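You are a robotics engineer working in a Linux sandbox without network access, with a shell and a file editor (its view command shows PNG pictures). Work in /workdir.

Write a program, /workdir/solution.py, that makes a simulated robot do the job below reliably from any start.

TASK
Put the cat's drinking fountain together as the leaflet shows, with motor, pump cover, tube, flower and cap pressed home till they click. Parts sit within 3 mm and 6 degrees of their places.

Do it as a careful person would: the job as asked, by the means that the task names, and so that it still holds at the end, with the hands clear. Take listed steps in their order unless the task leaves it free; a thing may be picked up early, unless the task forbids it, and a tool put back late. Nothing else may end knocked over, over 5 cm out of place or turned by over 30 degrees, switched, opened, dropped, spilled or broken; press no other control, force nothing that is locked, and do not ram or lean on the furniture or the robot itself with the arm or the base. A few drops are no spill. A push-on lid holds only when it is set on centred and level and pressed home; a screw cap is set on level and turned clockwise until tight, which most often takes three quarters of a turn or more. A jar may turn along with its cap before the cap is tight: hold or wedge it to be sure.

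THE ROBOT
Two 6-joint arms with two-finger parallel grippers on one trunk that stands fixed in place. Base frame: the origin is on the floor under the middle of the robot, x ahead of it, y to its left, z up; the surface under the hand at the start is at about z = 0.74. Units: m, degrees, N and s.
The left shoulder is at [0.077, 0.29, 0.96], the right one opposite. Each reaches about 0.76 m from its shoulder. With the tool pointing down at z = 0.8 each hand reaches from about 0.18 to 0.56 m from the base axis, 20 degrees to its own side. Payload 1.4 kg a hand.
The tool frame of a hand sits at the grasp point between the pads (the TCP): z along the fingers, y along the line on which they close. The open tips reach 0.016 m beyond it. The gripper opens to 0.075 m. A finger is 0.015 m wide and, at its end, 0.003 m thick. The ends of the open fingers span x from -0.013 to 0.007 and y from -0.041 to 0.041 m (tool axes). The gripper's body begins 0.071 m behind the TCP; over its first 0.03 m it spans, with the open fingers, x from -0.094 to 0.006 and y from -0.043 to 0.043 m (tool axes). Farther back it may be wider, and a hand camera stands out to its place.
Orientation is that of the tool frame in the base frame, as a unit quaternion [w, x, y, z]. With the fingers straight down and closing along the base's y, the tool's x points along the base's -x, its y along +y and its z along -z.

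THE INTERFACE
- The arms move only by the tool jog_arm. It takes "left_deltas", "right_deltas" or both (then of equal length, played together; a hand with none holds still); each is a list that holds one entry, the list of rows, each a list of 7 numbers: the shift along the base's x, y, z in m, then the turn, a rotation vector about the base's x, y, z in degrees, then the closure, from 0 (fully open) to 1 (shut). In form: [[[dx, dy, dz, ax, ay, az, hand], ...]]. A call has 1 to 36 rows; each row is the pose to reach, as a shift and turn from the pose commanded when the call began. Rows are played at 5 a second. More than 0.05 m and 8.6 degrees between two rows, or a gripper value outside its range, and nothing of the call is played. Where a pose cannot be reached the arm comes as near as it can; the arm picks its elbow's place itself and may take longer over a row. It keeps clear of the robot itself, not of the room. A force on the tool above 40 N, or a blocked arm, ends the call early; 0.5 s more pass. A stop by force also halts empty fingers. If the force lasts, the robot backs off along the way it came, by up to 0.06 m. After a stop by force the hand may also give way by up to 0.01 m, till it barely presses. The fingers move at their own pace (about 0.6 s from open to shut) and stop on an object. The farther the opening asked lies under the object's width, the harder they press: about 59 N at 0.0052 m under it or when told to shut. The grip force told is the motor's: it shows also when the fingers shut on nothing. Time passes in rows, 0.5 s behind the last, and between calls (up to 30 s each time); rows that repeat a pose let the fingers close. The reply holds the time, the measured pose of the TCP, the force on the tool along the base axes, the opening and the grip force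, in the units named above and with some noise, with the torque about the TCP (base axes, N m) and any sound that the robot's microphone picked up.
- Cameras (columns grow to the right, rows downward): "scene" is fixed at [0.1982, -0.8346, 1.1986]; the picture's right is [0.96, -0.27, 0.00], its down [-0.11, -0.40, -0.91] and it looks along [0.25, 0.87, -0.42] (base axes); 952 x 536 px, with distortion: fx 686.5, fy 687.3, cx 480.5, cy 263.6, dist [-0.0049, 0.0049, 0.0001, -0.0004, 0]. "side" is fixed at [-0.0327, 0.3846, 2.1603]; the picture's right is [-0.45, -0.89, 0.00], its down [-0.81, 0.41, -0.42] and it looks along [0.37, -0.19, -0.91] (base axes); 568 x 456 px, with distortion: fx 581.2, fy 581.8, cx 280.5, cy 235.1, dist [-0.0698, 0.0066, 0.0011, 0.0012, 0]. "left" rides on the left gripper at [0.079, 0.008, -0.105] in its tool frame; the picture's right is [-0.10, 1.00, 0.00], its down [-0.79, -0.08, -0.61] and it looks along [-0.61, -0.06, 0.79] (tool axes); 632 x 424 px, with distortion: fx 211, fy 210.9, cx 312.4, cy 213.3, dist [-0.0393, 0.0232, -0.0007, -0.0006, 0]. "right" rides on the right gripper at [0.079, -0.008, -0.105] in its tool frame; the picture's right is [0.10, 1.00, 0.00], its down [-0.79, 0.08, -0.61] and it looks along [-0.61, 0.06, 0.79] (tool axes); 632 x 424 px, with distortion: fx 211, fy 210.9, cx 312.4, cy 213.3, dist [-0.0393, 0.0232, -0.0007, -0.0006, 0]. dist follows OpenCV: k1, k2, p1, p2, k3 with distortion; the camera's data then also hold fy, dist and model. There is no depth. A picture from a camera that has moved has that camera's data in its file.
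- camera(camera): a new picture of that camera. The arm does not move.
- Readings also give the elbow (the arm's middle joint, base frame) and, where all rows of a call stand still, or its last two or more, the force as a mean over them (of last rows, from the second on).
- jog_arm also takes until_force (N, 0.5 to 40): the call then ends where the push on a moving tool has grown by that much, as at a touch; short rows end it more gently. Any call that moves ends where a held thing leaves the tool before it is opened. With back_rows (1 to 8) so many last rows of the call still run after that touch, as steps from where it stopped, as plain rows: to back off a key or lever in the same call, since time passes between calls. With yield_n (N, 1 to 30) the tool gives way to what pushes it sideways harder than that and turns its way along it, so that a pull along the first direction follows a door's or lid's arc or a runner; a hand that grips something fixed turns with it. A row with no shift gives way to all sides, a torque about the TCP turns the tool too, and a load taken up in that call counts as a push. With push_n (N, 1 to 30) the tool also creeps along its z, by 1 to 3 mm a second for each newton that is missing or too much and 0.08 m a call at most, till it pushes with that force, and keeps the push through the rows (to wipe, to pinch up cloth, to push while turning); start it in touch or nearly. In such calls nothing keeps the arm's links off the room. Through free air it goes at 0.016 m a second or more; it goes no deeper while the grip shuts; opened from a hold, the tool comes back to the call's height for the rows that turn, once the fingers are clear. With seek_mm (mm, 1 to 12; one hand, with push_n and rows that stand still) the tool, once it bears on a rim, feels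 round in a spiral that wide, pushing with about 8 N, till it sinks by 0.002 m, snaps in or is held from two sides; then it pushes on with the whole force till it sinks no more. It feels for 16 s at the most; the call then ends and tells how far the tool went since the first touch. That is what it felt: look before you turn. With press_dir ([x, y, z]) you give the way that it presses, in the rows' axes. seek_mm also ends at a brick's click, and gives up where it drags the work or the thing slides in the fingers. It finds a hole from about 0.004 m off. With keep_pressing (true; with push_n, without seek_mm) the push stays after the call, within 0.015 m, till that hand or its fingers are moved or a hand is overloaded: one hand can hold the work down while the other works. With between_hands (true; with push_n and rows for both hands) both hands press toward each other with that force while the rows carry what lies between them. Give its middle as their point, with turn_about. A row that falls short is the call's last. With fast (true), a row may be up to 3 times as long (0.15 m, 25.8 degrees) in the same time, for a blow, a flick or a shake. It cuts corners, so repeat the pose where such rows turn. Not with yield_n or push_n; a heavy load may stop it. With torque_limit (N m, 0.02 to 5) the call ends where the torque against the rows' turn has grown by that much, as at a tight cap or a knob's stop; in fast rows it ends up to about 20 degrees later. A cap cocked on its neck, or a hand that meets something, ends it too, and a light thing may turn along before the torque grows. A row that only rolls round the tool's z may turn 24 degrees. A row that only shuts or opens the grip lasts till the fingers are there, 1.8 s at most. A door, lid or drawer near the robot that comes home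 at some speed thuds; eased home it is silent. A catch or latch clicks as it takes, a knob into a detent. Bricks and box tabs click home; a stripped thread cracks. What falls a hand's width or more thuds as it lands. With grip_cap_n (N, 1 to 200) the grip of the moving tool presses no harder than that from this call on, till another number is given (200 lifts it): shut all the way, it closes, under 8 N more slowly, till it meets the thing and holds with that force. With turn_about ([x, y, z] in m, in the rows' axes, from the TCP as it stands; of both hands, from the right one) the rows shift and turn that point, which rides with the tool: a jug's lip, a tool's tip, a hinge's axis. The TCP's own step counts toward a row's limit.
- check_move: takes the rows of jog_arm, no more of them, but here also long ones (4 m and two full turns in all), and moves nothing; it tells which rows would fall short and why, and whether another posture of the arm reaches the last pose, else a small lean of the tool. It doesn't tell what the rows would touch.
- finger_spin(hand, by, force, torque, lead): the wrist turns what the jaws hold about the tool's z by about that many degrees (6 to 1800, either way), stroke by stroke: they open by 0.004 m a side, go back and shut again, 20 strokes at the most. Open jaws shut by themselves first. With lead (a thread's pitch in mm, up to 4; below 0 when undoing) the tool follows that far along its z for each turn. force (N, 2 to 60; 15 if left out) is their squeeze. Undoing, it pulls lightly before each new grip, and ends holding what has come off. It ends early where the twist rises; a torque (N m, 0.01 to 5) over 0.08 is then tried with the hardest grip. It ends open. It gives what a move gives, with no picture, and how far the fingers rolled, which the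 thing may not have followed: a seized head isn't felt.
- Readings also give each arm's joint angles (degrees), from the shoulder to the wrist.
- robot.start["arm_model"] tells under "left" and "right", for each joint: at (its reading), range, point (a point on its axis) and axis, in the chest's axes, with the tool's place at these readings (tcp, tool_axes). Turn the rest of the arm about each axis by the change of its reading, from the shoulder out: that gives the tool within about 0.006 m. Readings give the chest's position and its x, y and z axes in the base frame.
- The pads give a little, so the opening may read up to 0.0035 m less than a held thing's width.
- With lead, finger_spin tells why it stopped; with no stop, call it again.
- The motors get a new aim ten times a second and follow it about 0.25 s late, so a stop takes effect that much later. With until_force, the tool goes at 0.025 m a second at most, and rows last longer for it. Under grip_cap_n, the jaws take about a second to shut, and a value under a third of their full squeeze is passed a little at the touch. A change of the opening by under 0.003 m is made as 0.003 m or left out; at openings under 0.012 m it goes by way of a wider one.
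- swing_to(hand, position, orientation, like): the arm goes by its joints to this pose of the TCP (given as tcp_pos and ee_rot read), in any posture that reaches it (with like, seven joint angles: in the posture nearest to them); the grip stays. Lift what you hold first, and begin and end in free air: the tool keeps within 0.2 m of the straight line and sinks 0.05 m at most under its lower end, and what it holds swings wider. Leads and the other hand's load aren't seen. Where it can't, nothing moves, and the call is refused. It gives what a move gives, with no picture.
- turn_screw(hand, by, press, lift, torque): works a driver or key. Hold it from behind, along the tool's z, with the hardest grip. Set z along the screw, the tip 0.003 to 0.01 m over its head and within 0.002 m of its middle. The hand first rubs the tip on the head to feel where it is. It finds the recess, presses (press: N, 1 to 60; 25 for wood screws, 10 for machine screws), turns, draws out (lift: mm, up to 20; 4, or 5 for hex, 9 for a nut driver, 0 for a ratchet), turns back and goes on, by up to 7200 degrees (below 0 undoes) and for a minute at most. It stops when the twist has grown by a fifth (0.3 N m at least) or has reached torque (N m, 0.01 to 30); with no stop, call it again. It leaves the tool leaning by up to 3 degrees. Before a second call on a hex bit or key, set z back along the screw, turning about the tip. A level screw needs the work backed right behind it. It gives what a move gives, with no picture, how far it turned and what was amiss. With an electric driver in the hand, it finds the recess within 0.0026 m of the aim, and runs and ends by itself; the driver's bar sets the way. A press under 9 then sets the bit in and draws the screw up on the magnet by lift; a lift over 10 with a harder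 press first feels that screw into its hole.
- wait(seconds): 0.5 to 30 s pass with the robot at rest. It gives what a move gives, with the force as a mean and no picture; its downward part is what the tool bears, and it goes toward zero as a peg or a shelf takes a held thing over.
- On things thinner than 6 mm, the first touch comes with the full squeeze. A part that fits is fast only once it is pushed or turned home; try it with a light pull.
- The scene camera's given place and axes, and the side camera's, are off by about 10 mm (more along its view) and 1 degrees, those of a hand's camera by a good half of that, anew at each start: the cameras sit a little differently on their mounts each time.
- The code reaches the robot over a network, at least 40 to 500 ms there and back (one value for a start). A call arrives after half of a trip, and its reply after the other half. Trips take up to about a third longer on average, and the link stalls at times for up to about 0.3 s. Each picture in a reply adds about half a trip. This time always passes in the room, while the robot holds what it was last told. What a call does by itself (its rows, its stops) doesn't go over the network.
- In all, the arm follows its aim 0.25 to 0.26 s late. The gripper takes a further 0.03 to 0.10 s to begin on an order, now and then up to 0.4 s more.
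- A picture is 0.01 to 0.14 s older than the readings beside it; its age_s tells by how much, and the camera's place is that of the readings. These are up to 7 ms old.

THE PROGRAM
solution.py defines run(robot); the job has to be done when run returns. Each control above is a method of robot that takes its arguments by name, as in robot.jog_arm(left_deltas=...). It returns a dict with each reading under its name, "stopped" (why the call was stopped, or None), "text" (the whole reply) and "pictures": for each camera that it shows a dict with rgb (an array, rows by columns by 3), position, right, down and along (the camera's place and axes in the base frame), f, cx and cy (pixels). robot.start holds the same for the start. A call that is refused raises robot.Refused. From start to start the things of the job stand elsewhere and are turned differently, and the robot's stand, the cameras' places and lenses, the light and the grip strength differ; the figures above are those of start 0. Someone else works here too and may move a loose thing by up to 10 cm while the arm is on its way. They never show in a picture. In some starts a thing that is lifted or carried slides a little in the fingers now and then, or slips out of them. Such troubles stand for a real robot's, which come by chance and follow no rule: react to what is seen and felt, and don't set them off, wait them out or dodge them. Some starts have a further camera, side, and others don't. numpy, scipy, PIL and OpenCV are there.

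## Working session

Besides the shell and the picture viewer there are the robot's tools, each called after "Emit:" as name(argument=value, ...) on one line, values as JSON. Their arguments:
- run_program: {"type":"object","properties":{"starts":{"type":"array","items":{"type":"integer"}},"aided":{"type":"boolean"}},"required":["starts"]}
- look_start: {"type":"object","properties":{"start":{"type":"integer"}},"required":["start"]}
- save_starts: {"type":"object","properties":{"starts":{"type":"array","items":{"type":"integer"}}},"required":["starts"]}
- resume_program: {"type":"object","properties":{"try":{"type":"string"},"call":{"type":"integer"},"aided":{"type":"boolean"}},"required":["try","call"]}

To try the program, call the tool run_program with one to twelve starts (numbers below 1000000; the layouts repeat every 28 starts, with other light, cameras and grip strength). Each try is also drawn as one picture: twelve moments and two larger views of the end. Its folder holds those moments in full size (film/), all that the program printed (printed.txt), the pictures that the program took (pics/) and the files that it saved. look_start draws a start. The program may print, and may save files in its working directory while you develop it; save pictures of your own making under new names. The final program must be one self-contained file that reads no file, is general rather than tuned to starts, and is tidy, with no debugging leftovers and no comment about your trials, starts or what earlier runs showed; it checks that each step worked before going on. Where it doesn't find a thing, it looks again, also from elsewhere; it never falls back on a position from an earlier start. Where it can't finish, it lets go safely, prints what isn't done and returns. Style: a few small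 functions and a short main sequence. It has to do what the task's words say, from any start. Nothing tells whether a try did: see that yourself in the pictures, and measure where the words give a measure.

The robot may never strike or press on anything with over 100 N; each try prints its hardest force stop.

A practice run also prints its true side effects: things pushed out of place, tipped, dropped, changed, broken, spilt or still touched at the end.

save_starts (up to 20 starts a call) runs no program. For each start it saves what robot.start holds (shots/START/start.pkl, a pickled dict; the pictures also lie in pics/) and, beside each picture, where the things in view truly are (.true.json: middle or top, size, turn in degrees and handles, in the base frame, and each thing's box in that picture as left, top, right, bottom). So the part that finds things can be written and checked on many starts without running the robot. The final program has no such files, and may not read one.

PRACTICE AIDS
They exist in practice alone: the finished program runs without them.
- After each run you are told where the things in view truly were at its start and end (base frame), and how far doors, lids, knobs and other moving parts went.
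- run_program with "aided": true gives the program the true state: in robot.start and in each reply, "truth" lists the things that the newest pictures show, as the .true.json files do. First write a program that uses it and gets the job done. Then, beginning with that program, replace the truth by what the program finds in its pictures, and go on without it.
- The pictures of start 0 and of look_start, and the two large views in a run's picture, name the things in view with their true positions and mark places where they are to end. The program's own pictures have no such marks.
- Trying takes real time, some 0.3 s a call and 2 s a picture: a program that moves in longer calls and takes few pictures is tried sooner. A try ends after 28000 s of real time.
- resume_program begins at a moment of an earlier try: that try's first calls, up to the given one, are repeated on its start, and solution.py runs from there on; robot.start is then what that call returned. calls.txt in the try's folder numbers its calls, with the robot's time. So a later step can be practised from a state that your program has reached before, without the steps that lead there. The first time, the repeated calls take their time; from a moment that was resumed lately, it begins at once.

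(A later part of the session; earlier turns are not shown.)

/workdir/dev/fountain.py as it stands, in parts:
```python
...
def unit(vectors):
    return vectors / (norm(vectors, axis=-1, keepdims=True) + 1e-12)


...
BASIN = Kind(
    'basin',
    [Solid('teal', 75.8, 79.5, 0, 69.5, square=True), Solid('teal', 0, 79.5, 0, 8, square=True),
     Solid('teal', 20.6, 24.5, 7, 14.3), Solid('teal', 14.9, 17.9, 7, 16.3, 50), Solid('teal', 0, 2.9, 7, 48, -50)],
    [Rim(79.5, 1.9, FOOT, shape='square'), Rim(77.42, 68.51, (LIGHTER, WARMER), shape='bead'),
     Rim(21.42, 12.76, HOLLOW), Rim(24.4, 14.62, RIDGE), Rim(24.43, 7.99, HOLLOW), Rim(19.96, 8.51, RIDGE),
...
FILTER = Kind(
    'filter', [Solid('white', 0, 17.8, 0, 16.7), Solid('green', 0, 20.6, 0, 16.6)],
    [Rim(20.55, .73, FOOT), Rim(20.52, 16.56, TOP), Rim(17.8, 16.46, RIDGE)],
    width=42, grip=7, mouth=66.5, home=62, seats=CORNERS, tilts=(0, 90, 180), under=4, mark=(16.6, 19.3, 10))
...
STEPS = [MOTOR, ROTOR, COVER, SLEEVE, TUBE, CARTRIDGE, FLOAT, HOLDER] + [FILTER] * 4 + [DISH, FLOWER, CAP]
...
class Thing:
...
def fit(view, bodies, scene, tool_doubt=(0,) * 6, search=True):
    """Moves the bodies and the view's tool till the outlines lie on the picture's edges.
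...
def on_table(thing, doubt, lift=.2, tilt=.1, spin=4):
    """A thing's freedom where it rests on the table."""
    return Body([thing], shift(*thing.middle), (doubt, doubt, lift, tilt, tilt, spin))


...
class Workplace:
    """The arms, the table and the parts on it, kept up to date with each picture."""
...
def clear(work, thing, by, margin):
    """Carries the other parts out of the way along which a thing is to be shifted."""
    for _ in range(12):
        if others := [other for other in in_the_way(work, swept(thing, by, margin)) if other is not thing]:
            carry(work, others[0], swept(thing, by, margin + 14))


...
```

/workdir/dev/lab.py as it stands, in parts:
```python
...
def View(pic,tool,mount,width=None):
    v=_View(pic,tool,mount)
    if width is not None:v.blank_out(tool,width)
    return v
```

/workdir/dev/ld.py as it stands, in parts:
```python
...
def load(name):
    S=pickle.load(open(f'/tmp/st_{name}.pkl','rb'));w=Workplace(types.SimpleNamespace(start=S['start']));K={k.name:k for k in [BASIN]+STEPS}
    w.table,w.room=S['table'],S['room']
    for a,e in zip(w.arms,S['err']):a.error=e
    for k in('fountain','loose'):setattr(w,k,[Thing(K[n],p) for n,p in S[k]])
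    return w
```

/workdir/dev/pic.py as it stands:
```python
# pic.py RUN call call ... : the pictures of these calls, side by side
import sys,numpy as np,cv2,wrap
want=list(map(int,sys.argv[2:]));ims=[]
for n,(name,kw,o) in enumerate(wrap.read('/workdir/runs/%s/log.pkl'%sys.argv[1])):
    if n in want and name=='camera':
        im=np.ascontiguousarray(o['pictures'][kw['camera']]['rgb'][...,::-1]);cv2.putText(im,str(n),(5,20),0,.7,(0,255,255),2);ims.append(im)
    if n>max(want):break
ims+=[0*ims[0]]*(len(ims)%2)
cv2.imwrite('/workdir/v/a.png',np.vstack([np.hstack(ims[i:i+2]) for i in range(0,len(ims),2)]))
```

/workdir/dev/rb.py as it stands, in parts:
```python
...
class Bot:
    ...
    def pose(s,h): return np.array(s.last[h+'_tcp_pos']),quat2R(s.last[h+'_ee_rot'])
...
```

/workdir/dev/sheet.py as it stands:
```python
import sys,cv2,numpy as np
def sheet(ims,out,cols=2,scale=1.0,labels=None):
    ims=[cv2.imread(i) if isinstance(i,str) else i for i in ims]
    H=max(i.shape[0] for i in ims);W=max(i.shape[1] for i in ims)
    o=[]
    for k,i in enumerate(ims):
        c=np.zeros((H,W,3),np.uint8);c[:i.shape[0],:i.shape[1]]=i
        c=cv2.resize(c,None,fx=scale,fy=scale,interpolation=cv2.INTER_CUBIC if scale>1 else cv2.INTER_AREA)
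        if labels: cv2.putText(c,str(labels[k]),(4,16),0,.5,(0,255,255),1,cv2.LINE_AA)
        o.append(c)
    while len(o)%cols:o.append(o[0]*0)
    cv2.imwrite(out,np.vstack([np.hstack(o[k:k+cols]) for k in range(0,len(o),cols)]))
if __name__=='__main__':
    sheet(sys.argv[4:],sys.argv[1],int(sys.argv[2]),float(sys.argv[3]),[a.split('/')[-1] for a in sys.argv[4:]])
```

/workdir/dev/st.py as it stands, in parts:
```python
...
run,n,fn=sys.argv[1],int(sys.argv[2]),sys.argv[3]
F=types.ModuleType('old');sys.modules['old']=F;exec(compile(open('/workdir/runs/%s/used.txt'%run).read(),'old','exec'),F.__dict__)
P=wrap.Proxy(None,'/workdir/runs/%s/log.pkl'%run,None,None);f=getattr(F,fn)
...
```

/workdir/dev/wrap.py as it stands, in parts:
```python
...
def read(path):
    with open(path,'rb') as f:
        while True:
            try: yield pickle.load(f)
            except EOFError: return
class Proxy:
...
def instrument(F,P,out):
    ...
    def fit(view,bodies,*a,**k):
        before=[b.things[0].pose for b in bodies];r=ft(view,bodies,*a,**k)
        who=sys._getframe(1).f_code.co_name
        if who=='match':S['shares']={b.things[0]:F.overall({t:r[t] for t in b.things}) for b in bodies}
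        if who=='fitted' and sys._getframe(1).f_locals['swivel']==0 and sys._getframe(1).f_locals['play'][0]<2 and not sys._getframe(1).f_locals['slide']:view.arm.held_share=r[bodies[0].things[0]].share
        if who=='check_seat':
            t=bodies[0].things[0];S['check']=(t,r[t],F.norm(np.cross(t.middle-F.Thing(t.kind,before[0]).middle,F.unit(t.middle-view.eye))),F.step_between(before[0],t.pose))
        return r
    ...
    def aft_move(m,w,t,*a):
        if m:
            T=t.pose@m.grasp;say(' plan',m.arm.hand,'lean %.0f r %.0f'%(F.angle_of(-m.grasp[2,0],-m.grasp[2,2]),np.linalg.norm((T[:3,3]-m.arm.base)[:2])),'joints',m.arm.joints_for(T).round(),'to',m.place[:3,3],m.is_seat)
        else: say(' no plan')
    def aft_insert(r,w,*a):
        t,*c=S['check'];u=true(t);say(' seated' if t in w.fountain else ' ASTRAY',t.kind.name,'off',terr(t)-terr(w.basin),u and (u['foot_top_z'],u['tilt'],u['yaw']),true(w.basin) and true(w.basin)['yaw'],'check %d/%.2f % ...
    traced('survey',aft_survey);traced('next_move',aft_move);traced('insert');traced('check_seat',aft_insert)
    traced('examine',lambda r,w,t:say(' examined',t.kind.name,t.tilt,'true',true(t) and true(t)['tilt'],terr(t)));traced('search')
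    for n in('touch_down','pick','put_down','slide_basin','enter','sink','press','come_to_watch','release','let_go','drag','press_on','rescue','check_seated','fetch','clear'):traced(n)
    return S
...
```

```bash
cd /workdir/dev; export PYTHONPATH=.:$PYTHONPATH; cat ../src/c_view*; timeout 200 python pic.py 039_start150 755 910; cat mv.py
```

```text
# ---------------------------------------------------------------- pictures

# The two edges of a finger that its camera sees against the room (tool axes, y from the pad).
FINGER_OUTER = np.array([(5.6, 2.4, 15.8), (5.7, 5.4, -.3), (5.8, 7.4, -11.6), (5.9, 12.9, -25.1),
                         (5.9, 18.7, -38.8), (5.9, 22.3, -47.7)])
FINGER_INNER = np.array([(6, .3, 16), (-5, 0, 15.7), (-13.2, .1, 7.1), (-18.5, .1, .8), (-31.3, 1, -13),
                         (-41.1, 1.6, -24)])
FINGER_ROOT = np.array([(7, 0, -68), (7, 23, -53), (7, 23, -68), (-94, 0, -68), (-94, 8, -68)])
PALM = np.array([(x, y, z) for x in (8, -90) for y in (-50, 50) for z in (-64, -110)])
TONES = np.float32([(1 / 3, .82, .47), (1 / 3, 0, -.94), (1 / 3, -.82, .47)])     # to brightness and two hues


def both_fingers(points, opening):
    points = points + [0, opening / 2, 0]
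    return [points, points * [1, -1, 1]]


@dataclass(eq=False)
class Fingers:
    pose: np.ndarray
    opening: float

    def edges(self, eye):
        pieces = []
        for line, outward in ((FINGER_OUTER, 1), (FINGER_INNER, -1)):
            for points, sign in zip(both_fingers(line, self.opening), (outward, -outward)):
                along = np.diff(points, axis=0)
                pieces += [(points[:-1] + share * along, unit(along), 0 * along + [0, sign, 0], 0 * along + LIGHTER)
                           for share in (.1, .3, .5, .7, .9)]
        return map(np.concatenate, zip(*pieces))


def sample(image, pixels, how=cv2.INTER_LINEAR):
    """An image's values at pixels (an array of rows of them)."""
    pixels = np.clip(pixels, -9, 9999).astype(np.float32)
    if not pixels.size:
        return np.zeros(pixels.shape[:2] + image.shape[2:], image.dtype)
    return cv2.remap(image, pixels, None, how, borderMode=cv2.BORDER_REPLICATE)


def contrast(before, after, side):
    """How strong the edges between two samples are; nothing where they change the wrong way."""
    change = after - before
    return np.sqrt(np.einsum('...i,...i', change, change)) * (np.einsum('...i,...i', change, np.float32(side)) >= 0)


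def outline_mask(shape, pixel_sets):
    mask = np.zeros(shape[:2], np.uint8)
    for pixels in pixel_sets:
        cv2.fillConvexPoly(mask, cv2.convexHull(np.round(np.clip(pixels, -9999, 9999)).astype(np.int32)), 1)
    return mask


class View:
    """A hand camera's picture, with the best guess of where the tool truly was."""

    def __init__(self, picture, tool, mount):
        self.tool, self.mount = tool, mount
        self.focal = np.array([picture['f'], picture.get('fy', picture['f'])])
        self.centre = np.array([picture['cx'], picture['cy']])
        self.lens = np.array(picture.get('dist', [0] * 5), float)
        self.rgb = np.asarray(picture['rgb'], np.float32)
        self.smooth = cv2.GaussianBlur(self.rgb @ TONES / self.rgb.mean(), (0, 0), .6)
        self.clear = np.pad(np.ones(np.subtract(self.rgb.shape[:2], 6), np.uint8), 3)

    def blank_out(self, tool, opening):
        """Leaves out the part of the picture that a gripper covers."""
        covers = both_fingers(np.r_[FINGER_OUTER, FINGER_INNER, FINGER_ROOT], opening) + [PALM]
        mask = outline_mask(self.rgb.shape, [self.project(apply(tool, points)) for points in covers])
        self.clear[cv2.dilate(mask, np.ones((5, 5), np.uint8)) > 0] = 0

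    @property
    def eye(self):
        return apply(self.tool, self.mount[:3, 3])

    def project(self, points):
        points = apply(inv(self.tool @ self.mount), points)
        depth = np.maximum(points[..., 2], .3 * np.hypot(points[..., 0], points[..., 1]) + 1e-6)
        x, y = points[..., 0] / depth, points[..., 1] / depth
        k1, k2, p1, p2, k3 = self.lens
        r = x * x + y * y
        stretch = 1 + r * (k1 + r * (k2 + r * k3))
        bent = [x * stretch + 2 * p1 * x * y + p2 * (r + 2 * x * x),
                y * stretch + 2 * p2 * x * y + p1 * (r + 2 * y * y)]
        return np.stack(bent, -1) * self.focal + self.centre

    def shows(self, points):
        return sample(self.clear, self.project(points)[None], cv2.INTER_NEAREST)[0] > 0

    def find_edges(self, pixels, normals, side, reach):
        """How far along their normals the picture's edges lie from the pixels, and how sure each is."""
        steps = np.arange(-reach - 1, reach + 1.1, .5)
        lines = pixels[:, None] + normals[:, None] * steps[:, None]
        beside = (normals[:, ::-1] * [1, -1])[:, None]
        profile = sum(sample(self.smooth, lines + k * beside, cv2.INTER_CUBIC) for k in (-1, 0, 1)) / 3
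        strength = contrast(profile[:, :-2], profile[:, 2:], side[:, None])
        low, middle, high, steps = strength[:, :-2], strength[:, 1:-1], strength[:, 2:], steps[2:-2]
        score = (middle >= np.maximum(low, high)) * np.minimum(middle, .15) * np.exp(-(steps / reach) ** 2)
        best = np.arange(len(pixels)), score.argmax(1)
        low, middle, high = low[best], middle[best], high[best]
        offset = steps[best[1]] + np.clip(.25 * (low - high) / np.minimum(low - 2 * middle + high, -1e-9), -.25, .25)
        return offset, np.clip((middle - .012) / .05, 0, 1) * (score[best] > 0)


# ---------------------------------------------------------------- fitting outlines to a picture

# Things that move as one: the frame of their freedom, and how far they may be off in it (mm, degrees).
Body = namedtuple('Body', 'things frame doubt')
Edges = namedtuple('Edges', 'points normals side weight')
Match = namedtuple('Match', 'count share')


def visible_edges(view, thing, scene):
    points, along, outward, side = thing.edges(apply(inv(thing.pose), view.eye))
    keep = view.shows(apply(thing.pose, points))
    keep[keep] = ~hidden(apply(thing.pose, points[keep]), view.eye, scene, thing)
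    at, ahead, outside = view.project(apply(thing.pose, np.array([points, points + .1 * along, points + .1 * outward])))
    normals = unit(ahead - at)[:, ::-1] * [1, -1]
    normals *= np.where(((outside - at) * normals).sum(1) < 0, -1, 1)[:, None]
    return Edges(points[keep], normals[keep], side[keep], np.minimum(6 * norm(ahead - at, axis=1), 1.5)[keep])


def gather(edges, things):
    """The edges of several things as one set, in the base frame."""
    placed = [edges[thing]._replace(points=apply(thing.pose, edges[thing].points)) for thing in things]
    return Edges(*map(np.concatenate, zip(*placed)))


def best_shift(view, edges, frame, doubt):
    """The shift in a frame, within two and a half times the doubt, that lays the edges best on the picture's."""
    points, normals, side, _ = (values[::len(edges.points) // 160 + 1] for values in edges)
    if len(points) < 8 or max(doubt) < 1.5:
        return np.zeros(3)
    spacing = max(1.2 if min(doubt) < 1.5 else 2.0, max(doubt) / 16)
    counts = [int(2.5 * value / spacing) * (value >= 1.5) for value in doubt]
    shifts = spacing * np.stack(np.meshgrid(*[np.arange(-n, n + 1) for n in counts]), -1).reshape(-1, 3)
    pixels = view.project(points + (shifts @ frame[:3, :3].T)[:, None])
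    across, along = (np.minimum(contrast(*(sample(view.smooth, pixels + k * way) for k in (-1.5, 1.5)), sign), .3)
                     for way, sign in ((normals, side), (normals[:, ::-1] * [1, -1], EITHER)))
    score = (across - .7 * along).mean(1) - .001 * ((shifts / np.maximum(doubt, 1.5)) ** 2).sum(1)
    return shifts[score.argmax()]


def fit(view, bodies, scene, tool_doubt=(0,) * 6, search=True):
    """Moves the bodies and the view's tool till the outlines lie on the picture's edges.

    Tells for each thing how many of its edge points should show, and which share of them does.
    """
    things = list(dict.fromkeys(thing for body in bodies for thing in body.things))
    bodies = [Body(things, view.tool, tool_doubt)] + bodies
    doubt = np.maximum([body.doubt for body in bodies], 1e-3)
    moved = np.zeros(doubt.shape)

    def move(index, step):
        moved[index] += step
        frame = bodies[index].frame
        motion = frame @ twist(step) @ inv(frame)
        if index == 0:
            view.tool = inv(motion) @ view.tool
        else:
            for thing in bodies[index].things:
                thing.pose = motion @ thing.pose

    edges = {thing: visible_edges(view, thing, scene) for thing in things}
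    if search:
        for index, body in enumerate(bodies):
            move(index, np.r_[best_shift(view, gather(edges, body.things), body.frame, doubt[index, :3]), 0, 0, 0])
        edges = {thing: visible_edges(view, thing, scene) for thing in things}
    owner = np.repeat(np.arange(len(things)), [len(edges[thing].side) for thing in things])
    if len(owner) == 0:
        return dict.fromkeys(things, Match(0, 0))
    members = [np.isin(owner, [things.index(thing) for thing in body.things])[:, None] for body in bodies]
    for reach in (4, 3, 2, 1.5, 1.5):
        points, normals, side, worth = gather(edges, things)
        pixels = view.project(points)
        offset, sure = view.find_edges(pixels, normals, side, reach)
        slope = ((view.project(points + .01 * np.eye(3)[:, None]) - pixels) * normals).sum(-1).T / .01
        effect = np.hstack([member * np.c_[slope @ body.frame[:3, :3],
                                           np.radians(np.cross(points - body.frame[:3, 3], slope) @ body.frame[:3, :3])]
                            for member, body in zip(members, bodies)])
        steps, firmness = np.zeros(doubt.size), doubt.ravel() ** -2
        for _ in range(3):
            weight = worth * sure / (1 + ((offset - effect @ steps) * 3 / reach) ** 2)
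            steps = np.linalg.solve(effect.T * weight @ effect + np.diag(firmness),
                                    effect.T @ (weight * offset) - firmness * moved.ravel())
        for index, step in enumerate(steps.reshape(-1, 6)):
            move(index, step)
    met = sure * (abs(offset) < .8)
    return {thing: Match((owner == k).sum(), met[owner == k].sum() / max(1, (owner == k).sum()))
            for k, thing in enumerate(things)}


def true_mount(picture, tool, opening):
    """Where a camera sits on its gripper, from where it shows the fingers."""
    camera, axes = shift(*1000 * np.array(picture['position'])), [picture[key] for key in ('right', 'down', 'along')]
    camera[:3, :3] = Rotation.from_matrix(np.transpose(axes)).as_matrix()
    view, fingers = View(picture, tool, inv(tool) @ camera), Fingers(tool, opening)
    match = fit(view, [Body([fingers], camera, (7, 7, 14, .5, .5, .5))], [])[fingers]
    return inv(fingers.pose) @ camera, match.share

# when things that are not held move: mv.py RUN
import sys,wrap,numpy as np,re
run=sys.argv[1];last={};T=open('../runs/%s/trace.txt'%run).read().split('\n')
for n,(name,kw,o) in enumerate(wrap.read('/workdir/runs/%s/log.pkl'%run)):
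    for u in o.get('truth') or []:
        if 'carbon' in u['name'] or u['name'] not in wrap.NAMES:continue
        c=1000*np.array(u['centre']);k=u['name']
        if k in last:
            m,c0,t0=last[k];held=min(np.linalg.norm(1000*np.array(L[h+'_tcp_pos'])-c) for h in('left','right'))<45 if 'left_tcp_pos' not in o else min(np.linalg.norm(1000*np.array(o[h+'_tcp_pos'])-c) for h in('left','right'))<45
            if (np.linalg.norm(c-c0)>3 or abs(u['tilt']-t0)>8) and c[2]<775 and c0[2]<775 and not held:print(k,m,'->',n,c0,c,t0,u['tilt'])
        last[k]=(n,c,u['tilt'])
    if 'left_tcp_pos' in o:L=o
```

View /workdir/v/a.png

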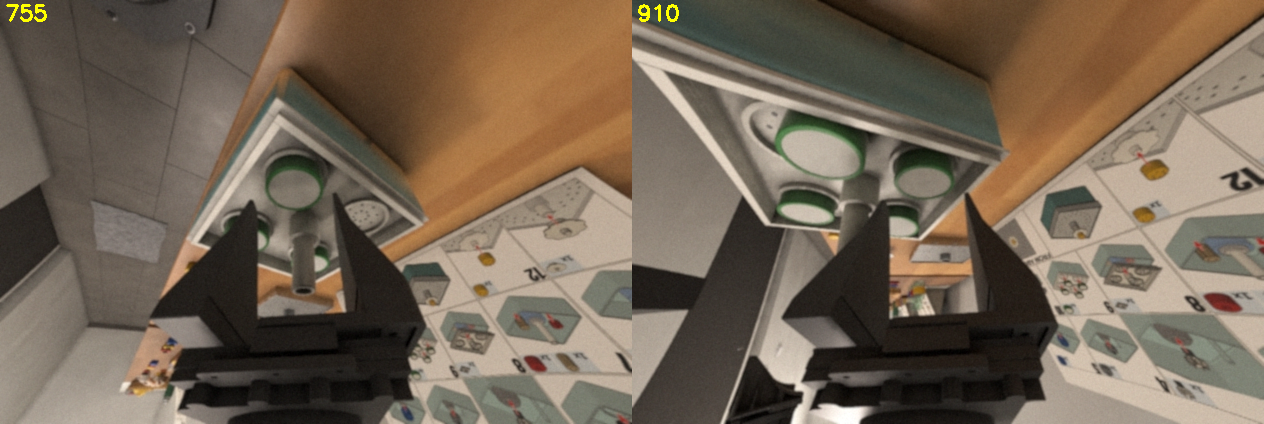

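```bash
cd /workdir/dev; export PYTHONPATH=.:$PYTHONPATH; cat > mkcs.py <<'EOF'
# dumps the view and the fountain at each check_seat
import sys,os,types,numpy as np,wrap,io,contextlib,pickle
run=sys.argv[1]
F=types.ModuleType('old');sys.modules['old']=F;exec(compile(open('/workdir/runs/%s/used.txt'%run).read(),'old','exec'),F.__dict__)
P=wrap.Proxy(None,'/workdir/runs/%s/log.pkl'%run,None,None);out=[];lk=F.Workplace.look
def look(w,arm,*a,**k):
    v=lk(w,arm,*a,**k);who=sys._getframe(1).f_code.co_name
    if who in('check_seat','come_to_watch'):
        pic={k:(np.asarray(x,np.uint8) if k=='rgb' else x) for k,x in P.o['pictures'][arm.hand].items()}
        out.append(dict(n=P.n,who=who,pic=pic,tool=v.tool,mount=v.mount,clear=np.packbits(v.clear),truth=P.truth,
            fountain=[(t.kind.name,t.pose) for t in w.fountain],loose=[(t.kind.name,t.pose) for t in w.loose]))
        if w.fountain[-1].kind is F.DISH:raise wrap.End('done')
    return v
F.Workplace.look=look
try:
    with contextlib.redirect_stdout(io.StringIO()):F.run(P)
except BaseException as e:print(run,repr(e),len(out))
pickle.dump(out,open(f'/tmp/cs_{run}.pkl','wb'))
EOF
(ls ../runs | grep "^03[89]" | sort -r | xargs -P2 -n1 timeout 400 python mkcs.py > /tmp/mkcs.txt 2>&1 &) ; grep -n "def on_table" -A8 ../src/*.py; sleep 560; cat /tmp/mkcs.txt
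```

```text
../src/d_find.py:93:def on_table(thing, doubt, lift=.2, tilt=.1, spin=4):
../src/d_find.py-94-    """A thing's freedom where it rests on the table."""
../src/d_find.py-95-    return Body([thing], shift(*thing.middle), (doubt, doubt, lift, tilt, tilt, spin))
../src/d_find.py-96-
../src/d_find.py-97-
../src/d_find.py-98-def sightings(view, kinds):
../src/d_find.py-99-    """All places where the picture may show these parts as they are laid out, each fitted and rated."""
../src/d_find.py-100-    image, found = shades(view), []
../src/d_find.py-101-    wood = bare_wood(view, image)
039_start151 End('done') 18
039_start150 End('done') 18
039_start148 End('done') 18
039_start142 End('done') 18
039_start141 End('done') 18
039_start140 End('done') 18
```

```bash
cd /workdir/dev; export PYTHONPATH=.:$PYTHONPATH; cat > cs1.py <<'EOF'
from lab import *
np.set_printoptions(precision=1,suppress=True,linewidth=200)
K={k.name:k for k in [BASIN]+STEPS}
def entries(pat='*'):
    for f in sorted(glob.glob(f'/tmp/cs_{pat}.pkl')):
        for e in pickle.load(open(f,'rb')):
            v=View(e['pic'],e['tool'],e['mount']);v.clear=np.unpackbits(e['clear'])[:v.clear.size].reshape(v.clear.shape)
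            yield f[8:-4],e,v,[Thing(K[n],p) for n,p in e['fountain']],[Thing(K[n],p) for n,p in e['loose']]
if __name__=='__main__':
  rows=[]
  for run,e,v,Ft,L in entries():
    if Ft[-1].kind is not FILTER:continue
    for t in Ft:
        if t.kind is not FILTER:continue
        s=Thing(t.kind,t.pose);m=fit(v,[on_table(t,2,2,3,1)],Ft+L)[t]
        aside=norm(np.cross(t.middle-s.middle,unit(t.middle-v.eye)));tilt=np.degrees(np.arccos(min(1,t.pose[2,2])))
        u=min([u for u in e['truth'] if 'carbon' in u['name']],key=lambda u:norm(1000*np.array(u['centre'])-s.middle))
        rows.append((e['who']=='check_seat',t is Ft[-1],m.count,m.share,aside,tilt))
        if m.count>30 and(m.share<.5 or aside>1.6 or tilt>4) or u['tilt']>2 or u['centre'][2]>.8115:print(run,e['n'],e['who'][:5],t is Ft[-1],'%d/%.2f aside %.1f tilt %.1f dist %.0f'%(*m,aside,tilt,norm(t.middle-v.eye)),(t.middle-s.middle),'true',u['centre'][2],u['tilt'])
        t.pose=s.pose
  R=np.array(rows);print(len(R),(R[:,2]>30).sum())
EOF
sleep 500; cat /tmp/mkcs.txt | wc -l
```

```text
15
```

```bash
cd /workdir; ls; ls /tmp/cs_*.pkl | wc -l; cat dev/cs1.py; wc -l src/*
```

```text
dev
layouts.pkl
ov.py
ov2.py
pics
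runs
shots
solution.py
src
src_bak1
src_bak2
src_bak3
src_bak4
src_bak5
src_bak6
src_bak7
src_bak8
start0
v
16
from lab import *
np.set_printoptions(precision=1,suppress=True,linewidth=200)
K={k.name:k for k in [BASIN]+STEPS}
def entries(pat='*'):
    for f in sorted(glob.glob(f'/tmp/cs_{pat}.pkl')):
        for e in pickle.load(open(f,'rb')):
            v=View(e['pic'],e['tool'],e['mount']);v.clear=np.unpackbits(e['clear'])[:v.clear.size].reshape(v.clear.shape)
            yield f[8:-4],e,v,[Thing(K[n],p) for n,p in e['fountain']],[Thing(K[n],p) for n,p in e['loose']]
if __name__=='__main__':
  rows=[]
  for run,e,v,Ft,L in entries():
    if Ft[-1].kind is not FILTER:continue
    for t in Ft:
        if t.kind is not FILTER:continue
        s=Thing(t.kind,t.pose);m=fit(v,[on_table(t,2,2,3,1)],Ft+L)[t]
        aside=norm(np.cross(t.middle-s.middle,unit(t.middle-v.eye)));tilt=np.degrees(np.arccos(min(1,t.pose[2,2])))
        u=min([u for u in e['truth'] if 'carbon' in u['name']],key=lambda u:norm(1000*np.array(u['centre'])-s.middle))
        rows.append((e['who']=='check_seat',t is Ft[-1],m.count,m.share,aside,tilt))
        if m.count>30 and(m.share<.5 or aside>1.6 or tilt>4) or u['tilt']>2 or u['centre'][2]>.8115:print(run,e['n'],e['who'][:5],t is Ft[-1],'%d/%.2f aside %.1f tilt %.1f dist %.0f'%(*m,aside,tilt,norm(t.middle-v.eye)),(t.middle-s.middle),'true',u['centre'][2],u['tilt'])
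        t.pose=s.pose
  R=np.array(rows);print(len(R),(R[:,2]>30).sum())
  110 src/a_geometry.py
  261 src/b_parts.py
  201 src/c_view.py
  171 src/d_find.py
  210 src/e_arm.py
   59 src/f_survey.py
  108 src/g_clear.py
  168 src/h_world.py
  252 src/i_plan.py
  412 src/j_act.py
  122 src/k_main.py
 2074 total
```

```bash
cd /workdir; cat src/k_main.py
```

```text
# ---------------------------------------------------------------- the job

def carry(work, thing, barred=None):
    """Makes the next move with a part on its way to its seat, or out of a barred area."""
    move = next_move(work, thing, barred)
    if move is None:
        if barred is not None:
            raise Trouble(f'the {thing.kind.name} is in the way')
        return fetch(work, thing)
    thing.doubtful = thing.kind.tumbles and thing.tilt > 0
    try:
        pick(work, move.arm, thing, move.grasp)
    except Moved:
        raise
    except Trouble:
        thing.failed += ((move.arm, thing.pose @ move.grasp),)
        raise
    if move.is_seat:
        insert(work, move.arm, move.place)
    else:
        put_down(work, move.arm, move.place[None])


def clear(work, thing, by, margin):
    """Carries the other parts out of the way along which a thing is to be shifted."""
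    for _ in range(12):
        if others := [other for other in in_the_way(work, swept(thing, by, margin)) if other is not thing]:
            carry(work, others[0], swept(thing, by, margin + 14))


def fetch(work, thing):
    """Makes room in front of a part that cannot be taken, and drags it nearer if it still cannot."""
    arm = work.nearest(thing.middle)
    way = unit((arm.base - thing.middle) * [1, 1, 0])
    clear(work, thing, (110 if thing.kind.square else 230) * way, max(14, 60 - thing.kind.radius))
    if next_move(work, thing) is None:
        way = dragging_way(work, thing, way)
        clear(work, thing, 80 * way, 14)
        drag(work, arm, thing, way)


def slide_basin(work, by):
    arm, grasp = wall_grasp(work, by)
    close_in(work, arm, work.basin, grasp, 30)
    arm.set_fingers(0, grip_cap_n=40)
    start = arm.tool
    for _ in range(2):
        arm.nudge((by - (arm.tool - start)[:3, 3]) * [1, 1, 0], 8)
    arm.nudge(-.6 * arm.lag * [1, 1, 0])
    for thing in work.fountain:
        thing.pose = shifted(thing.pose, (arm.tool - start)[:3, 3] * [1, 1, 0])
    arm.set_fingers(24)
    arm.rise(35)
    work.look(arm)
    expect(work, work.basin)


def set_basin(work):
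    """Slides the basin to where the hands reach well into it, moving parts aside first."""
    by = basin_shift(work)
    if by.any():
        clear(work, work.basin, by, 14)
        slide_basin(work, by)
    work.site = work.basin.middle


def advance(work, step):
    """Does the next thing that is needed for a step of the leaflet."""
    kind = STEPS[step]
    if not work.table.any():
        survey(work)
    search(work)
    for thing in [thing for thing in work.loose if thing.doubtful]:
        examine(work, thing)
    things = [thing for thing in work.loose if thing.kind is kind]
    if BASIN in work.missing():
        raise Trouble('the basin is nowhere to be seen')
    if norm(work.basin.middle - work.site) > 30 and step <= STEPS.index(HOLDER):
        set_basin(work)
    elif work.wants_pressing:
        press_on(work, [thing for thing in work.fountain if thing.kind.clicks][-1])
    elif things:
        carry(work, things[0])
    else:
        raise Trouble(f'the {kind.name} is nowhere to be seen')


def free_hands(work):
    for arm in work.arms:
        if arm.held:
            let_go(work, arm)


def fit_part(work, step):
    """Tries till a step's part sits in the fountain and all has clicked, or goes no deeper. Tells whether it does."""
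    for _ in range(20):
        try:
            free_hands(work)
            advance(work, step)
        except Trouble as trouble:
            print('Trying again:', trouble)
        if len(work.fountain) > step + 1 and not work.wants_pressing:
            return True
    return False


def run(robot):
    work, done = Workplace(robot), 0
    while done < len(STEPS) and fit_part(work, done):
        done += 1
    with suppress(Trouble):
        free_hands(work)
        for arm in work.arms:
            park(work, arm)
    if STEPS[done:]:
        print('Not fitted:', ', '.join(kind.name for kind in STEPS[done:]))
    elif work.clicks_due > 0:
        print('All parts are fitted and pressed, but one click was not heard.')
    else:
        print('The fountain is put together.')
```

```bash
cd /workdir; cat src/j_act.py
```

```text
# ---------------------------------------------------------------- moving about

# Poses from which a hand looks at the table: bearing outward, distance from the arm's base, height, lean.
PARKING = (25, 270, 970, 0)
FIRST_TOUR = [PARKING, (-5, 310, 950, 5), (-35, 340, 950, 5), (-30, 490, 970, 22), (-3, 490, 970, 22),
              (22, 470, 970, 22)]
SECOND_TOUR = [(10, 520, 930, 25), (-15, 520, 930, 25), (-40, 500, 950, 22), (-22, 400, 940, 10), (10, 400, 920, 10),
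               (15, 230, 930, -5), (-40, 250, 930, -5)]


def lookout(arm, bearing, distance, height, lean):
    return shift(*arm.base[:2]) @ turn('z', arm.side * bearing) @ shift(distance, 0, height) @ pointing(0, lean)


def lookouts_at(work, spots):
    return [(arm, lookout(arm, *spot)) for arm in work.arms for spot in spots]


def lookouts_round(work, point):
    """Three lookouts, for the nearer arm, round a point."""
    arm = work.nearest(point)
    lean = np.clip((arm.distance(point) - 400) / 8, 0, 25)
    distance = np.clip(arm.distance(point) - 5 * lean, 260, 520)
    return [(arm, lookout(arm, np.clip(arm.side * arm.heading(point) + aside, -45, 30), distance, 940, lean))
            for aside in (0, 12, -12)]


def lookouts_close_to(work, point):
    """Three lookouts, for the nearer arm, that show a point closely and from different sides."""
    arm, leans = work.nearest(point), np.arange(45, -1, -5)
    for roll in (0, 60, -60):
        tools = shift(*point) @ pointing(arm.heading(point), leans) @ turn('z', roll) @ shift(25, 0, -80)
        yield arm, tools[strain(arm, tools, work.ground(), WIDEST, 20, most=np.inf).argmin()]


def way_to(arm, goal, ground, points, inward):
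    """Poses that lead over everything to above the goal. The arm swings as at the nearer end, drawn in by a share."""
    ends = arm.within_reach(np.array([arm.tool, goal]))
    joints, parked = arm.joints_for(ends), arm.joints_for(lookout(arm, *PARKING))
    posture = (1 - inward) * joints[arm.distance(ends[:, :3, 3]).argmin()] + inward * parked
    corners = [joints[0], *(np.r_[end[0], posture[1:4], end[4:]] for end in joints), joints[1]]
    way = arm.pose_for(along_line(np.array(corners) * [2, 1.5, 1, 1, 1, 1], 7) / [2, 1.5, 1, 1, 1, 1])
    for _ in range(2):
        heights = way[:, 2, 3] + ground.lift(apply(way, points))
        way[:, 2, 3] = np.minimum(np.maximum.accumulate(heights), np.maximum.accumulate(heights[::-1])[::-1])
        way = arm.within_reach(way)
    return way


def travel(work, arm, goal, post=None):
    """Goes to above the goal, by the way that keeps best off what stands round the table."""
    ground, points = work.ground(arm.held), np.r_[hand_points(WIDEST), hand_points(0)]
    if arm.held:
        points = np.r_[points, apply(arm.grip, skin_points(arm.held.kind, 10))]
    ways = [way_to(arm, goal, ground, points, inward) for inward in (0, .15, .3, .5)]
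    way = min(ways, key=lambda way: ground.intrusion(apply(way, points)).max())
    arm.post = None
    arm.move([way[0], way[0], *way])
    arm.post, arm.lag = post, np.zeros(3)


def park(work, arm):
    if arm.post != 'parked':
        travel(work, arm, lookout(arm, *PARKING), 'parked')


def go(work, arm, goal):
    """Goes to above the goal, with the other arm out of the way."""
    if work.other(arm).post == 'watching':
        park(work, arm)
    park(work, work.other(arm))
    travel(work, arm, goal)


def come_to_watch(work, arm, busy):
    """Brings a free hand to where it sees the fountain from above and aside, clear of the other hand's poses there."""
    middle, others = work.basin.middle, apply(busy, hand_points(WIDEST)).reshape(-1, 3)
    posts = [shift(*middle[:2]) @ turn('z', arm.heading(middle)) @ shift(-back, aside * arm.side, 985) @ pointing(0, 15)
             for back, aside in sorted(product(range(60, 221, 20), (165, 185, 205)), key=sum)]
    arm.opening = WIDEST
    go(work, arm, max(posts, key=lambda post: min(cdist(apply(post, hand_points(WIDEST)), others).min(), 60)))
    arm.move([], rest=4)
    for _ in range(2):
        work.look(arm)
    if norm(work.basin.middle - middle) > 15:
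        raise Moved('the basin has been moved')
    arm.post = 'watching'


def tour(work, lookouts):
    """Yields a view from each lookout, with the fingers wide open."""
    for arm, pose in lookouts:
        go(work, arm, pose)
        if arm.opening < WIDEST:
            arm.set_fingers(WIDEST)
        yield arm.view()


def survey(work):
    """Finds the table and the parts on it."""
    views = list(tour(work, lookouts_at(work, FIRST_TOUR)))
    for view in views:
        view.mount = view.arm.mount
    calibrate(work.arms, views)
    for view in views:
        view.tool = view.arm.truly(view.reading)
    work.take_in([sighting for view in views for sighting in sightings(view, work.missing())])
    for view in views:
        view.tool = view.arm.truly(view.reading)
        work.match(view)
    work.table = table_map(views, work.things)
    work.room = room_map(work.table)


def search(work):
    """Looks for the things that are missing: where they were last, then all over the table."""
    near = [spot for thing in work.lost for spot in lookouts_round(work, thing.middle)]
    area = work.table & np.any([swept(thing, 0, 100) for thing in work.lost] or [work.table], 0)
    found, views = [], tour(work, near + lookouts_at(work, SECOND_TOUR + FIRST_TOUR))
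    while not work.complete() and (view := next(views, None)):
        work.match(view)
        new = sightings(view, work.missing()) + guesses(view, work.missing(), work.things, area)
        found += [sighting for sighting in new if work.bears(sighting.thing) or not sighting.thing.lying]
        work.take_in(found, least=.5, doubtful=True)
    work.take_in(found, doubtful=True)
    work.lost = []


def examine(work, thing):
    """Finds from close by which way up a part lies that may have fallen."""
    found, nearby = [], swept(thing, 0, 70)
    work.lose(thing)
    for view in tour(work, lookouts_close_to(work, thing.middle)):
        work.match(view)
        found += guesses(view, [thing.kind], work.things, nearby)
    if chosen := choose(found, [thing.kind], taken=work.things, least=.3):
        thing.pose = settled(chosen[0][0])
    elif thing.tilt > 0:
        raise Trouble(f'the {thing.kind.name} is not where it was')
    thing.doubtful, thing.misses = False, 0
    work.lost.remove(thing)
    work.loose.append(thing)


# ---------------------------------------------------------------- taking and leaving parts

# Where a part is tried on its seat, one after the other: along the camera's line of sight and across it.
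ASIDE = ((0, 0), (-1.8, 0), (1.8, 0), (0, 1.5), (0, -1.5), (-3.8, 0), (3.8, 0), (0, 0))


def home_in(work, arm, goal, within, looks):
    """Steers and looks by turns, till a picture shows the tool at its goal: the joints have play."""
    for _ in range(looks):
        arm.steer(arm.within_reach(goal()), .7 * within)
        work.look(arm)
        if arm.off(arm.within_reach(goal())) < within:
            break


def expect(work, thing):
    if thing not in work.seen:
        work.lose(work.basin if thing in work.fountain else thing)
        raise Trouble(f'the {thing.kind.name} is not where it was')


def close_in(work, arm, thing, grasp, opening):
    """Brings the open fingers round a thing, looking on the way down."""
    places, planned = {other: other.middle for other in work.things}, thing.pose

    def over(gap):
        if any(other not in work.things or norm(other.middle - place) > 15 for other, place in places.items()):
            raise Moved('something has been moved')
        if norm(step_between(planned, thing.pose)[3:]) > 20:
            raise Moved(f'the {thing.kind.name} lies turned another way')
        return raised(thing.pose @ grasp, gap)

    go(work, arm, over(30))
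    arm.set_fingers(opening)
    work.look(arm)
    home_in(work, arm, lambda: over(25), 2.5, 4)
    expect(work, thing)
    home_in(work, arm, lambda: over(0), 1.6, 3)


def pick(work, arm, thing, grasp):
    kind, opening = thing.kind, opening_for(thing.kind, grasp)
    close_in(work, arm, thing, grasp, opening)
    grip = inv(arm.tool) @ thing.pose
    arm.set_fingers(0, grip_cap_n=60 if kind.clicks or kind is CARTRIDGE else 45 if kind.square else 25)
    if not kind.width - 5.5 < arm.width < opening - TAKE + 2.5:
        arm.set_fingers(opening)
        raise Trouble(f'the fingers did not close on the {kind.name}')
    arm.held, arm.grip = thing, shifted(grip, [0, -apply(grip, np.array([0, 0, kind.grip + 7]))[1], 0])
    arm.rise(20)
    work.look(arm)


def foot_height(arm):
    """How high over the table the held part's foot is, or else the fingertips."""
    return (arm.tool @ (arm.grip if arm.held else shift(z=TIP)))[2, 3] - TABLE


def sink(arm, level, force):
    """Lowers the held part towards a level over the table, till it bears on something. The arm gives under a push."""
    free = min(arm.push, 2)
    for _ in range(30):
        push = max(arm.push - free, 0)
        gap = foot_height(arm) + push / 5 - level
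        if gap < -2.5 or push > (force if gap < 4 else max(force, 9)):
            break
        arm.bear(np.clip(gap / 2, 2.5, 7 if push < 3 else 3.5), push if push > 4 and arm.held else 0)


def touch_down(arm, level):
    """Lowers the held part in small steps towards a level over the table, till it barely touches something."""
    free = np.clip(arm.push, 0, 2)
    for _ in range(12):
        if foot_height(arm) < level - 2.5 or arm.push - free > 2.3:
            break
        arm.bear(2.5, 0)


def unload(arm):
    """Takes the push off the hand."""
    for _ in range(4):
        if arm.push < 8:
            break
        arm.bear(-arm.push / 2.2, .3 * arm.push)
    if arm.push > 4 or arm.bracing.any():
        arm.bear(-max(arm.push, 0) / 1.8, 0)
    arm.relax()


def press(work, arm, more=0):
    """Pushes straight down till the fountain's parts have clicked, and so many more, or till it slides off."""
    lowest = foot_height(arm) - 12
    for _ in range(36):
        if work.clicks_due + more <= 0 or arm.push > 33 or foot_height(arm) + arm.push / 2 < lowest:
            break
        arm.bear(2.5, arm.push * (arm.push > 4))
    work.full_presses += arm.push > 33
    unload(arm)


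def release(arm, opening):
    """Lets go of the part and draws the fingers up off it."""
    arm.set_fingers(opening)
    kind, arm.held = arm.held.kind, None
    arm.rise(kind.height - kind.grip + 12)


def put_down(work, arm, places):
    """Stands the held part on the best of the places on the table."""
    thing, place = arm.held, spun_to_suit(work, arm, places)
    go(work, arm, raised(place, 25) @ inv(arm.grip))
    work.look(arm)
    for gap in (25, 6):
        home_in(work, arm, lambda: raised(place, gap) @ inv(arm.grip), 2.5, 2)
    sink(arm, place[2, 3] - TABLE, 3)
    thing.pose = shifted(place, (arm.tool @ arm.grip - place)[:3, 3])
    thing.pose = at_rest(thing, thing.middle[:2])
    unload(arm)
    release(arm, opening_for(thing.kind, arm.grip))
    work.look(arm)


def footing(arm, tool):
    """The grip that takes the held part for upright, with its lowest point for a foot, if the tool stood so."""
    thing = Thing(arm.held.kind, tool @ arm.grip)
    lowest = apply(thing.pose, skin_points(thing.kind, 10))[:, 2].min()
    return inv(tool) @ shift(*thing.middle[:2], lowest) @ turn('z', angle_of(thing.pose[1, 0], thing.pose[0, 0]))


def let_go(work, arm):
    """Sets down whatever the hand still holds, however that lies in the fingers; it is then to be found anew."""
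    thing, ground = arm.held, work.ground(arm.held)
    arm.move([], rest=5)
    thing.pose = arm.tool @ arm.grip
    if arm.holds:
        places, grips = free_places(work, thing, ground, [0]), [footing(arm, arm.tool), footing(arm, pointing(0, 10))]
        arm.grip = grips[np.isfinite(strain_at(arm, thing.kind, places, inv(grips), ground)).any((0, 2)).argmax()]
        thing.pose = spun_to_suit(work, arm, places)
        go(work, arm, raised(thing.pose, 30) @ inv(arm.grip))
        goal = raised(thing.pose, 20) @ inv(arm.grip)
        work.match(arm.view())
        arm.steer(arm.within_reach(goal), 3)
        sink(arm, -5, 4)
        unload(arm)
    work.lose(thing)
    release(arm, arm.width + TAKE)


def drag(work, arm, thing, way):
    """Bears on a part with the shut fingers and draws it nearer."""
    close_in(work, arm, thing, dragging_grasp(work, arm, thing), 0)
    start, level = arm.tool, 3 if thing.kind.square else foot_height(arm) - 10
    for _ in range(4):
        sink(arm, level, 7)
        arm.nudge(25 * way, 6)
    thing.pose = shifted(thing.pose, (arm.tool - start)[:3, 3] * [.7, .7, 0])
    arm.nudge(-arm.lag)
    arm.rise(70)
    work.look(arm)


def ease_toward(arm, goal):
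    """Moves a wide part only a little toward its goal, and the dish toward its high side: it may lever the tube out."""
    offset = (goal - arm.tool)[:3, 3] * [1, 1, 0]
    tilt = arm.held.pose[:3, 2] * [1, 1, 0] * (arm.held.kind is DISH)
    arm.steer(shifted(goal, 1.3 * unit(offset - 160 * tilt) - offset), .8)


def gap_left(thing, seat, eye):
    """How far a part is over its seat (a pose), with what its tilt adds on the high side.

    A picture hardly shows a round part's distance, so its height also counts as it would be on the seat's axis.
    """
    offset, sight = (thing.pose - seat)[:3, 3], eye - thing.middle
    if thing.kind.square:
        return offset[2] + thing.kind.radius * max(norm(thing.pose[2, :2]) - .014, 0)
    behind = max(-offset[:2] @ sight[:2], 0) * sight[2] / (sight[:2] @ sight[:2])
    return offset[2] + min(behind, 3) + min(thing.kind.radius, 20) * max(norm(thing.pose[2, :2]) - .035, 0)


def enter(work, arm, seat):
    """Lowers the held part into its seat (a pose in the basin's frame), trying a little aside where it catches.

    What catches on the tube's top may lever the pump cover out, so such parts are first tried with a light touch.
    """
    kind, due = arm.held.kind, work.clicks_due
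    depth, on_tube = kind.mouth - kind.home, kind in (FLOWER, CAP)

    def over(height):
        return work.basin.pose @ raised(seat, height) @ inv(arm.grip)

    if kind.square:
        come_to_watch(work, work.other(arm), np.array([over(height) for height in (0, depth / 2, depth + 15)]))
    else:
        park(work, work.other(arm))
    travel(work, arm, over(depth + 15))
    sight = unit((work.look(arm).eye - arm.held.middle) * [1, 1, 0])
    home_in(work, arm, lambda: over(max(depth + 12, 82 - kind.home)), 2, 3)
    expect(work, work.basin)
    gap, asides = depth + 1, np.dot(ASIDE, [sight, np.cross([0, 0, 1], sight)])
    for lightly, (attempt, aside) in product([True] * on_tube + [False], enumerate(asides)):
        with suppress(Blocked):
            if kind.square and gap < depth - 20:
                ease_toward(arm, over(gap + 3))
            else:
                home_in(work, arm, lambda: shifted(over(gap + 3), aside * (kind.square or gap > depth - 4)), .8, 8)
        if lightly:
            touch_down(arm, kind.home)
        else:
            sink(arm, kind.home + kind.drop - 3 * kind.square, 13 if kind is CARTRIDGE else 6)
        unload(arm)
        eye = work.look(arm, pushed=True).eye
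        gap, popped = gap_left(arm.held, work.basin.pose @ seat, eye), kind is FLOWER and work.clicks_due > due
        if gap - kind.drop < min(depth - 2, kind.proud + .25 * attempt) and not popped:
            return
        clear_by = max(depth + 1 - gap, 0) * on_tube
        arm.rise(clear_by + 4 + 3 * on_tube)
        gap += clear_by
        if popped:
            raise Trouble('a part under the flower has come loose')
    raise Trouble(f'the {kind.name} does not go into its seat')


def check_seat(work, arm):
    """Takes the newest part for loose again, unless it has clicked home or a picture shows it in its seat."""
    thing, view = work.fountain[-1], work.look(arm)
    seated = Thing(thing.kind, thing.pose)
    match = fit(view, [on_table(thing, 2, 2, 3, 1)], work.things)[thing]
    aside = norm(np.cross(thing.middle - seated.middle, unit(thing.middle - view.eye)))
    astray = match.count > 30 and (match.share < .35 or aside > 2.2 or thing.pose[2, 2] < np.cos(np.radians(5.5)))
    if astray and (work.clicks_due > 0 or not thing.kind.clicks):
        work.loose.append(work.fountain.pop())
    else:
        thing.pose = seated.pose


def insert(work, arm, seat):
    """Puts the held part in its seat and lets go. Those on the basin's floor are pressed home in the grip."""
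    thing, kind = arm.held, arm.held.kind
    seat = inv(work.basin.pose) @ spun_to_suit(work, arm, work.basin.pose @ seat[None], True)
    enter(work, arm, seat)
    work.full_presses *= not kind.clicks
    if kind in (MOTOR, COVER):
        press(work, arm, 1)
    elif kind is CARTRIDGE:
        sink(arm, 2, 26)
        for twist in (5, -10, 5):
            arm.nudge([0, 0, 0, 0, 0, twist])
        unload(arm)
    release(arm, kind.width + LEAVE)
    thing.pose = work.basin.pose @ seat
    work.loose.remove(thing)
    work.fountain.append(thing)
    check_seat(work, arm)


def press_on(work, thing):
    """Presses a seated part home with the fingertips: pressed in the grip, a tall one may lever a lower one out."""
    arm, grasp, opening = pressing_grasp(work, thing)
    close_in(work, arm, thing, grasp, opening + 8)
    arm.set_fingers(opening)
    press(work, arm)
    arm.rise(8)
    arm.set_fingers(opening + 8)
    arm.rise(thing.pose[2, 3] - TABLE + thing.kind.height + 20 - foot_height(arm))
    check_seat(work, arm)
```

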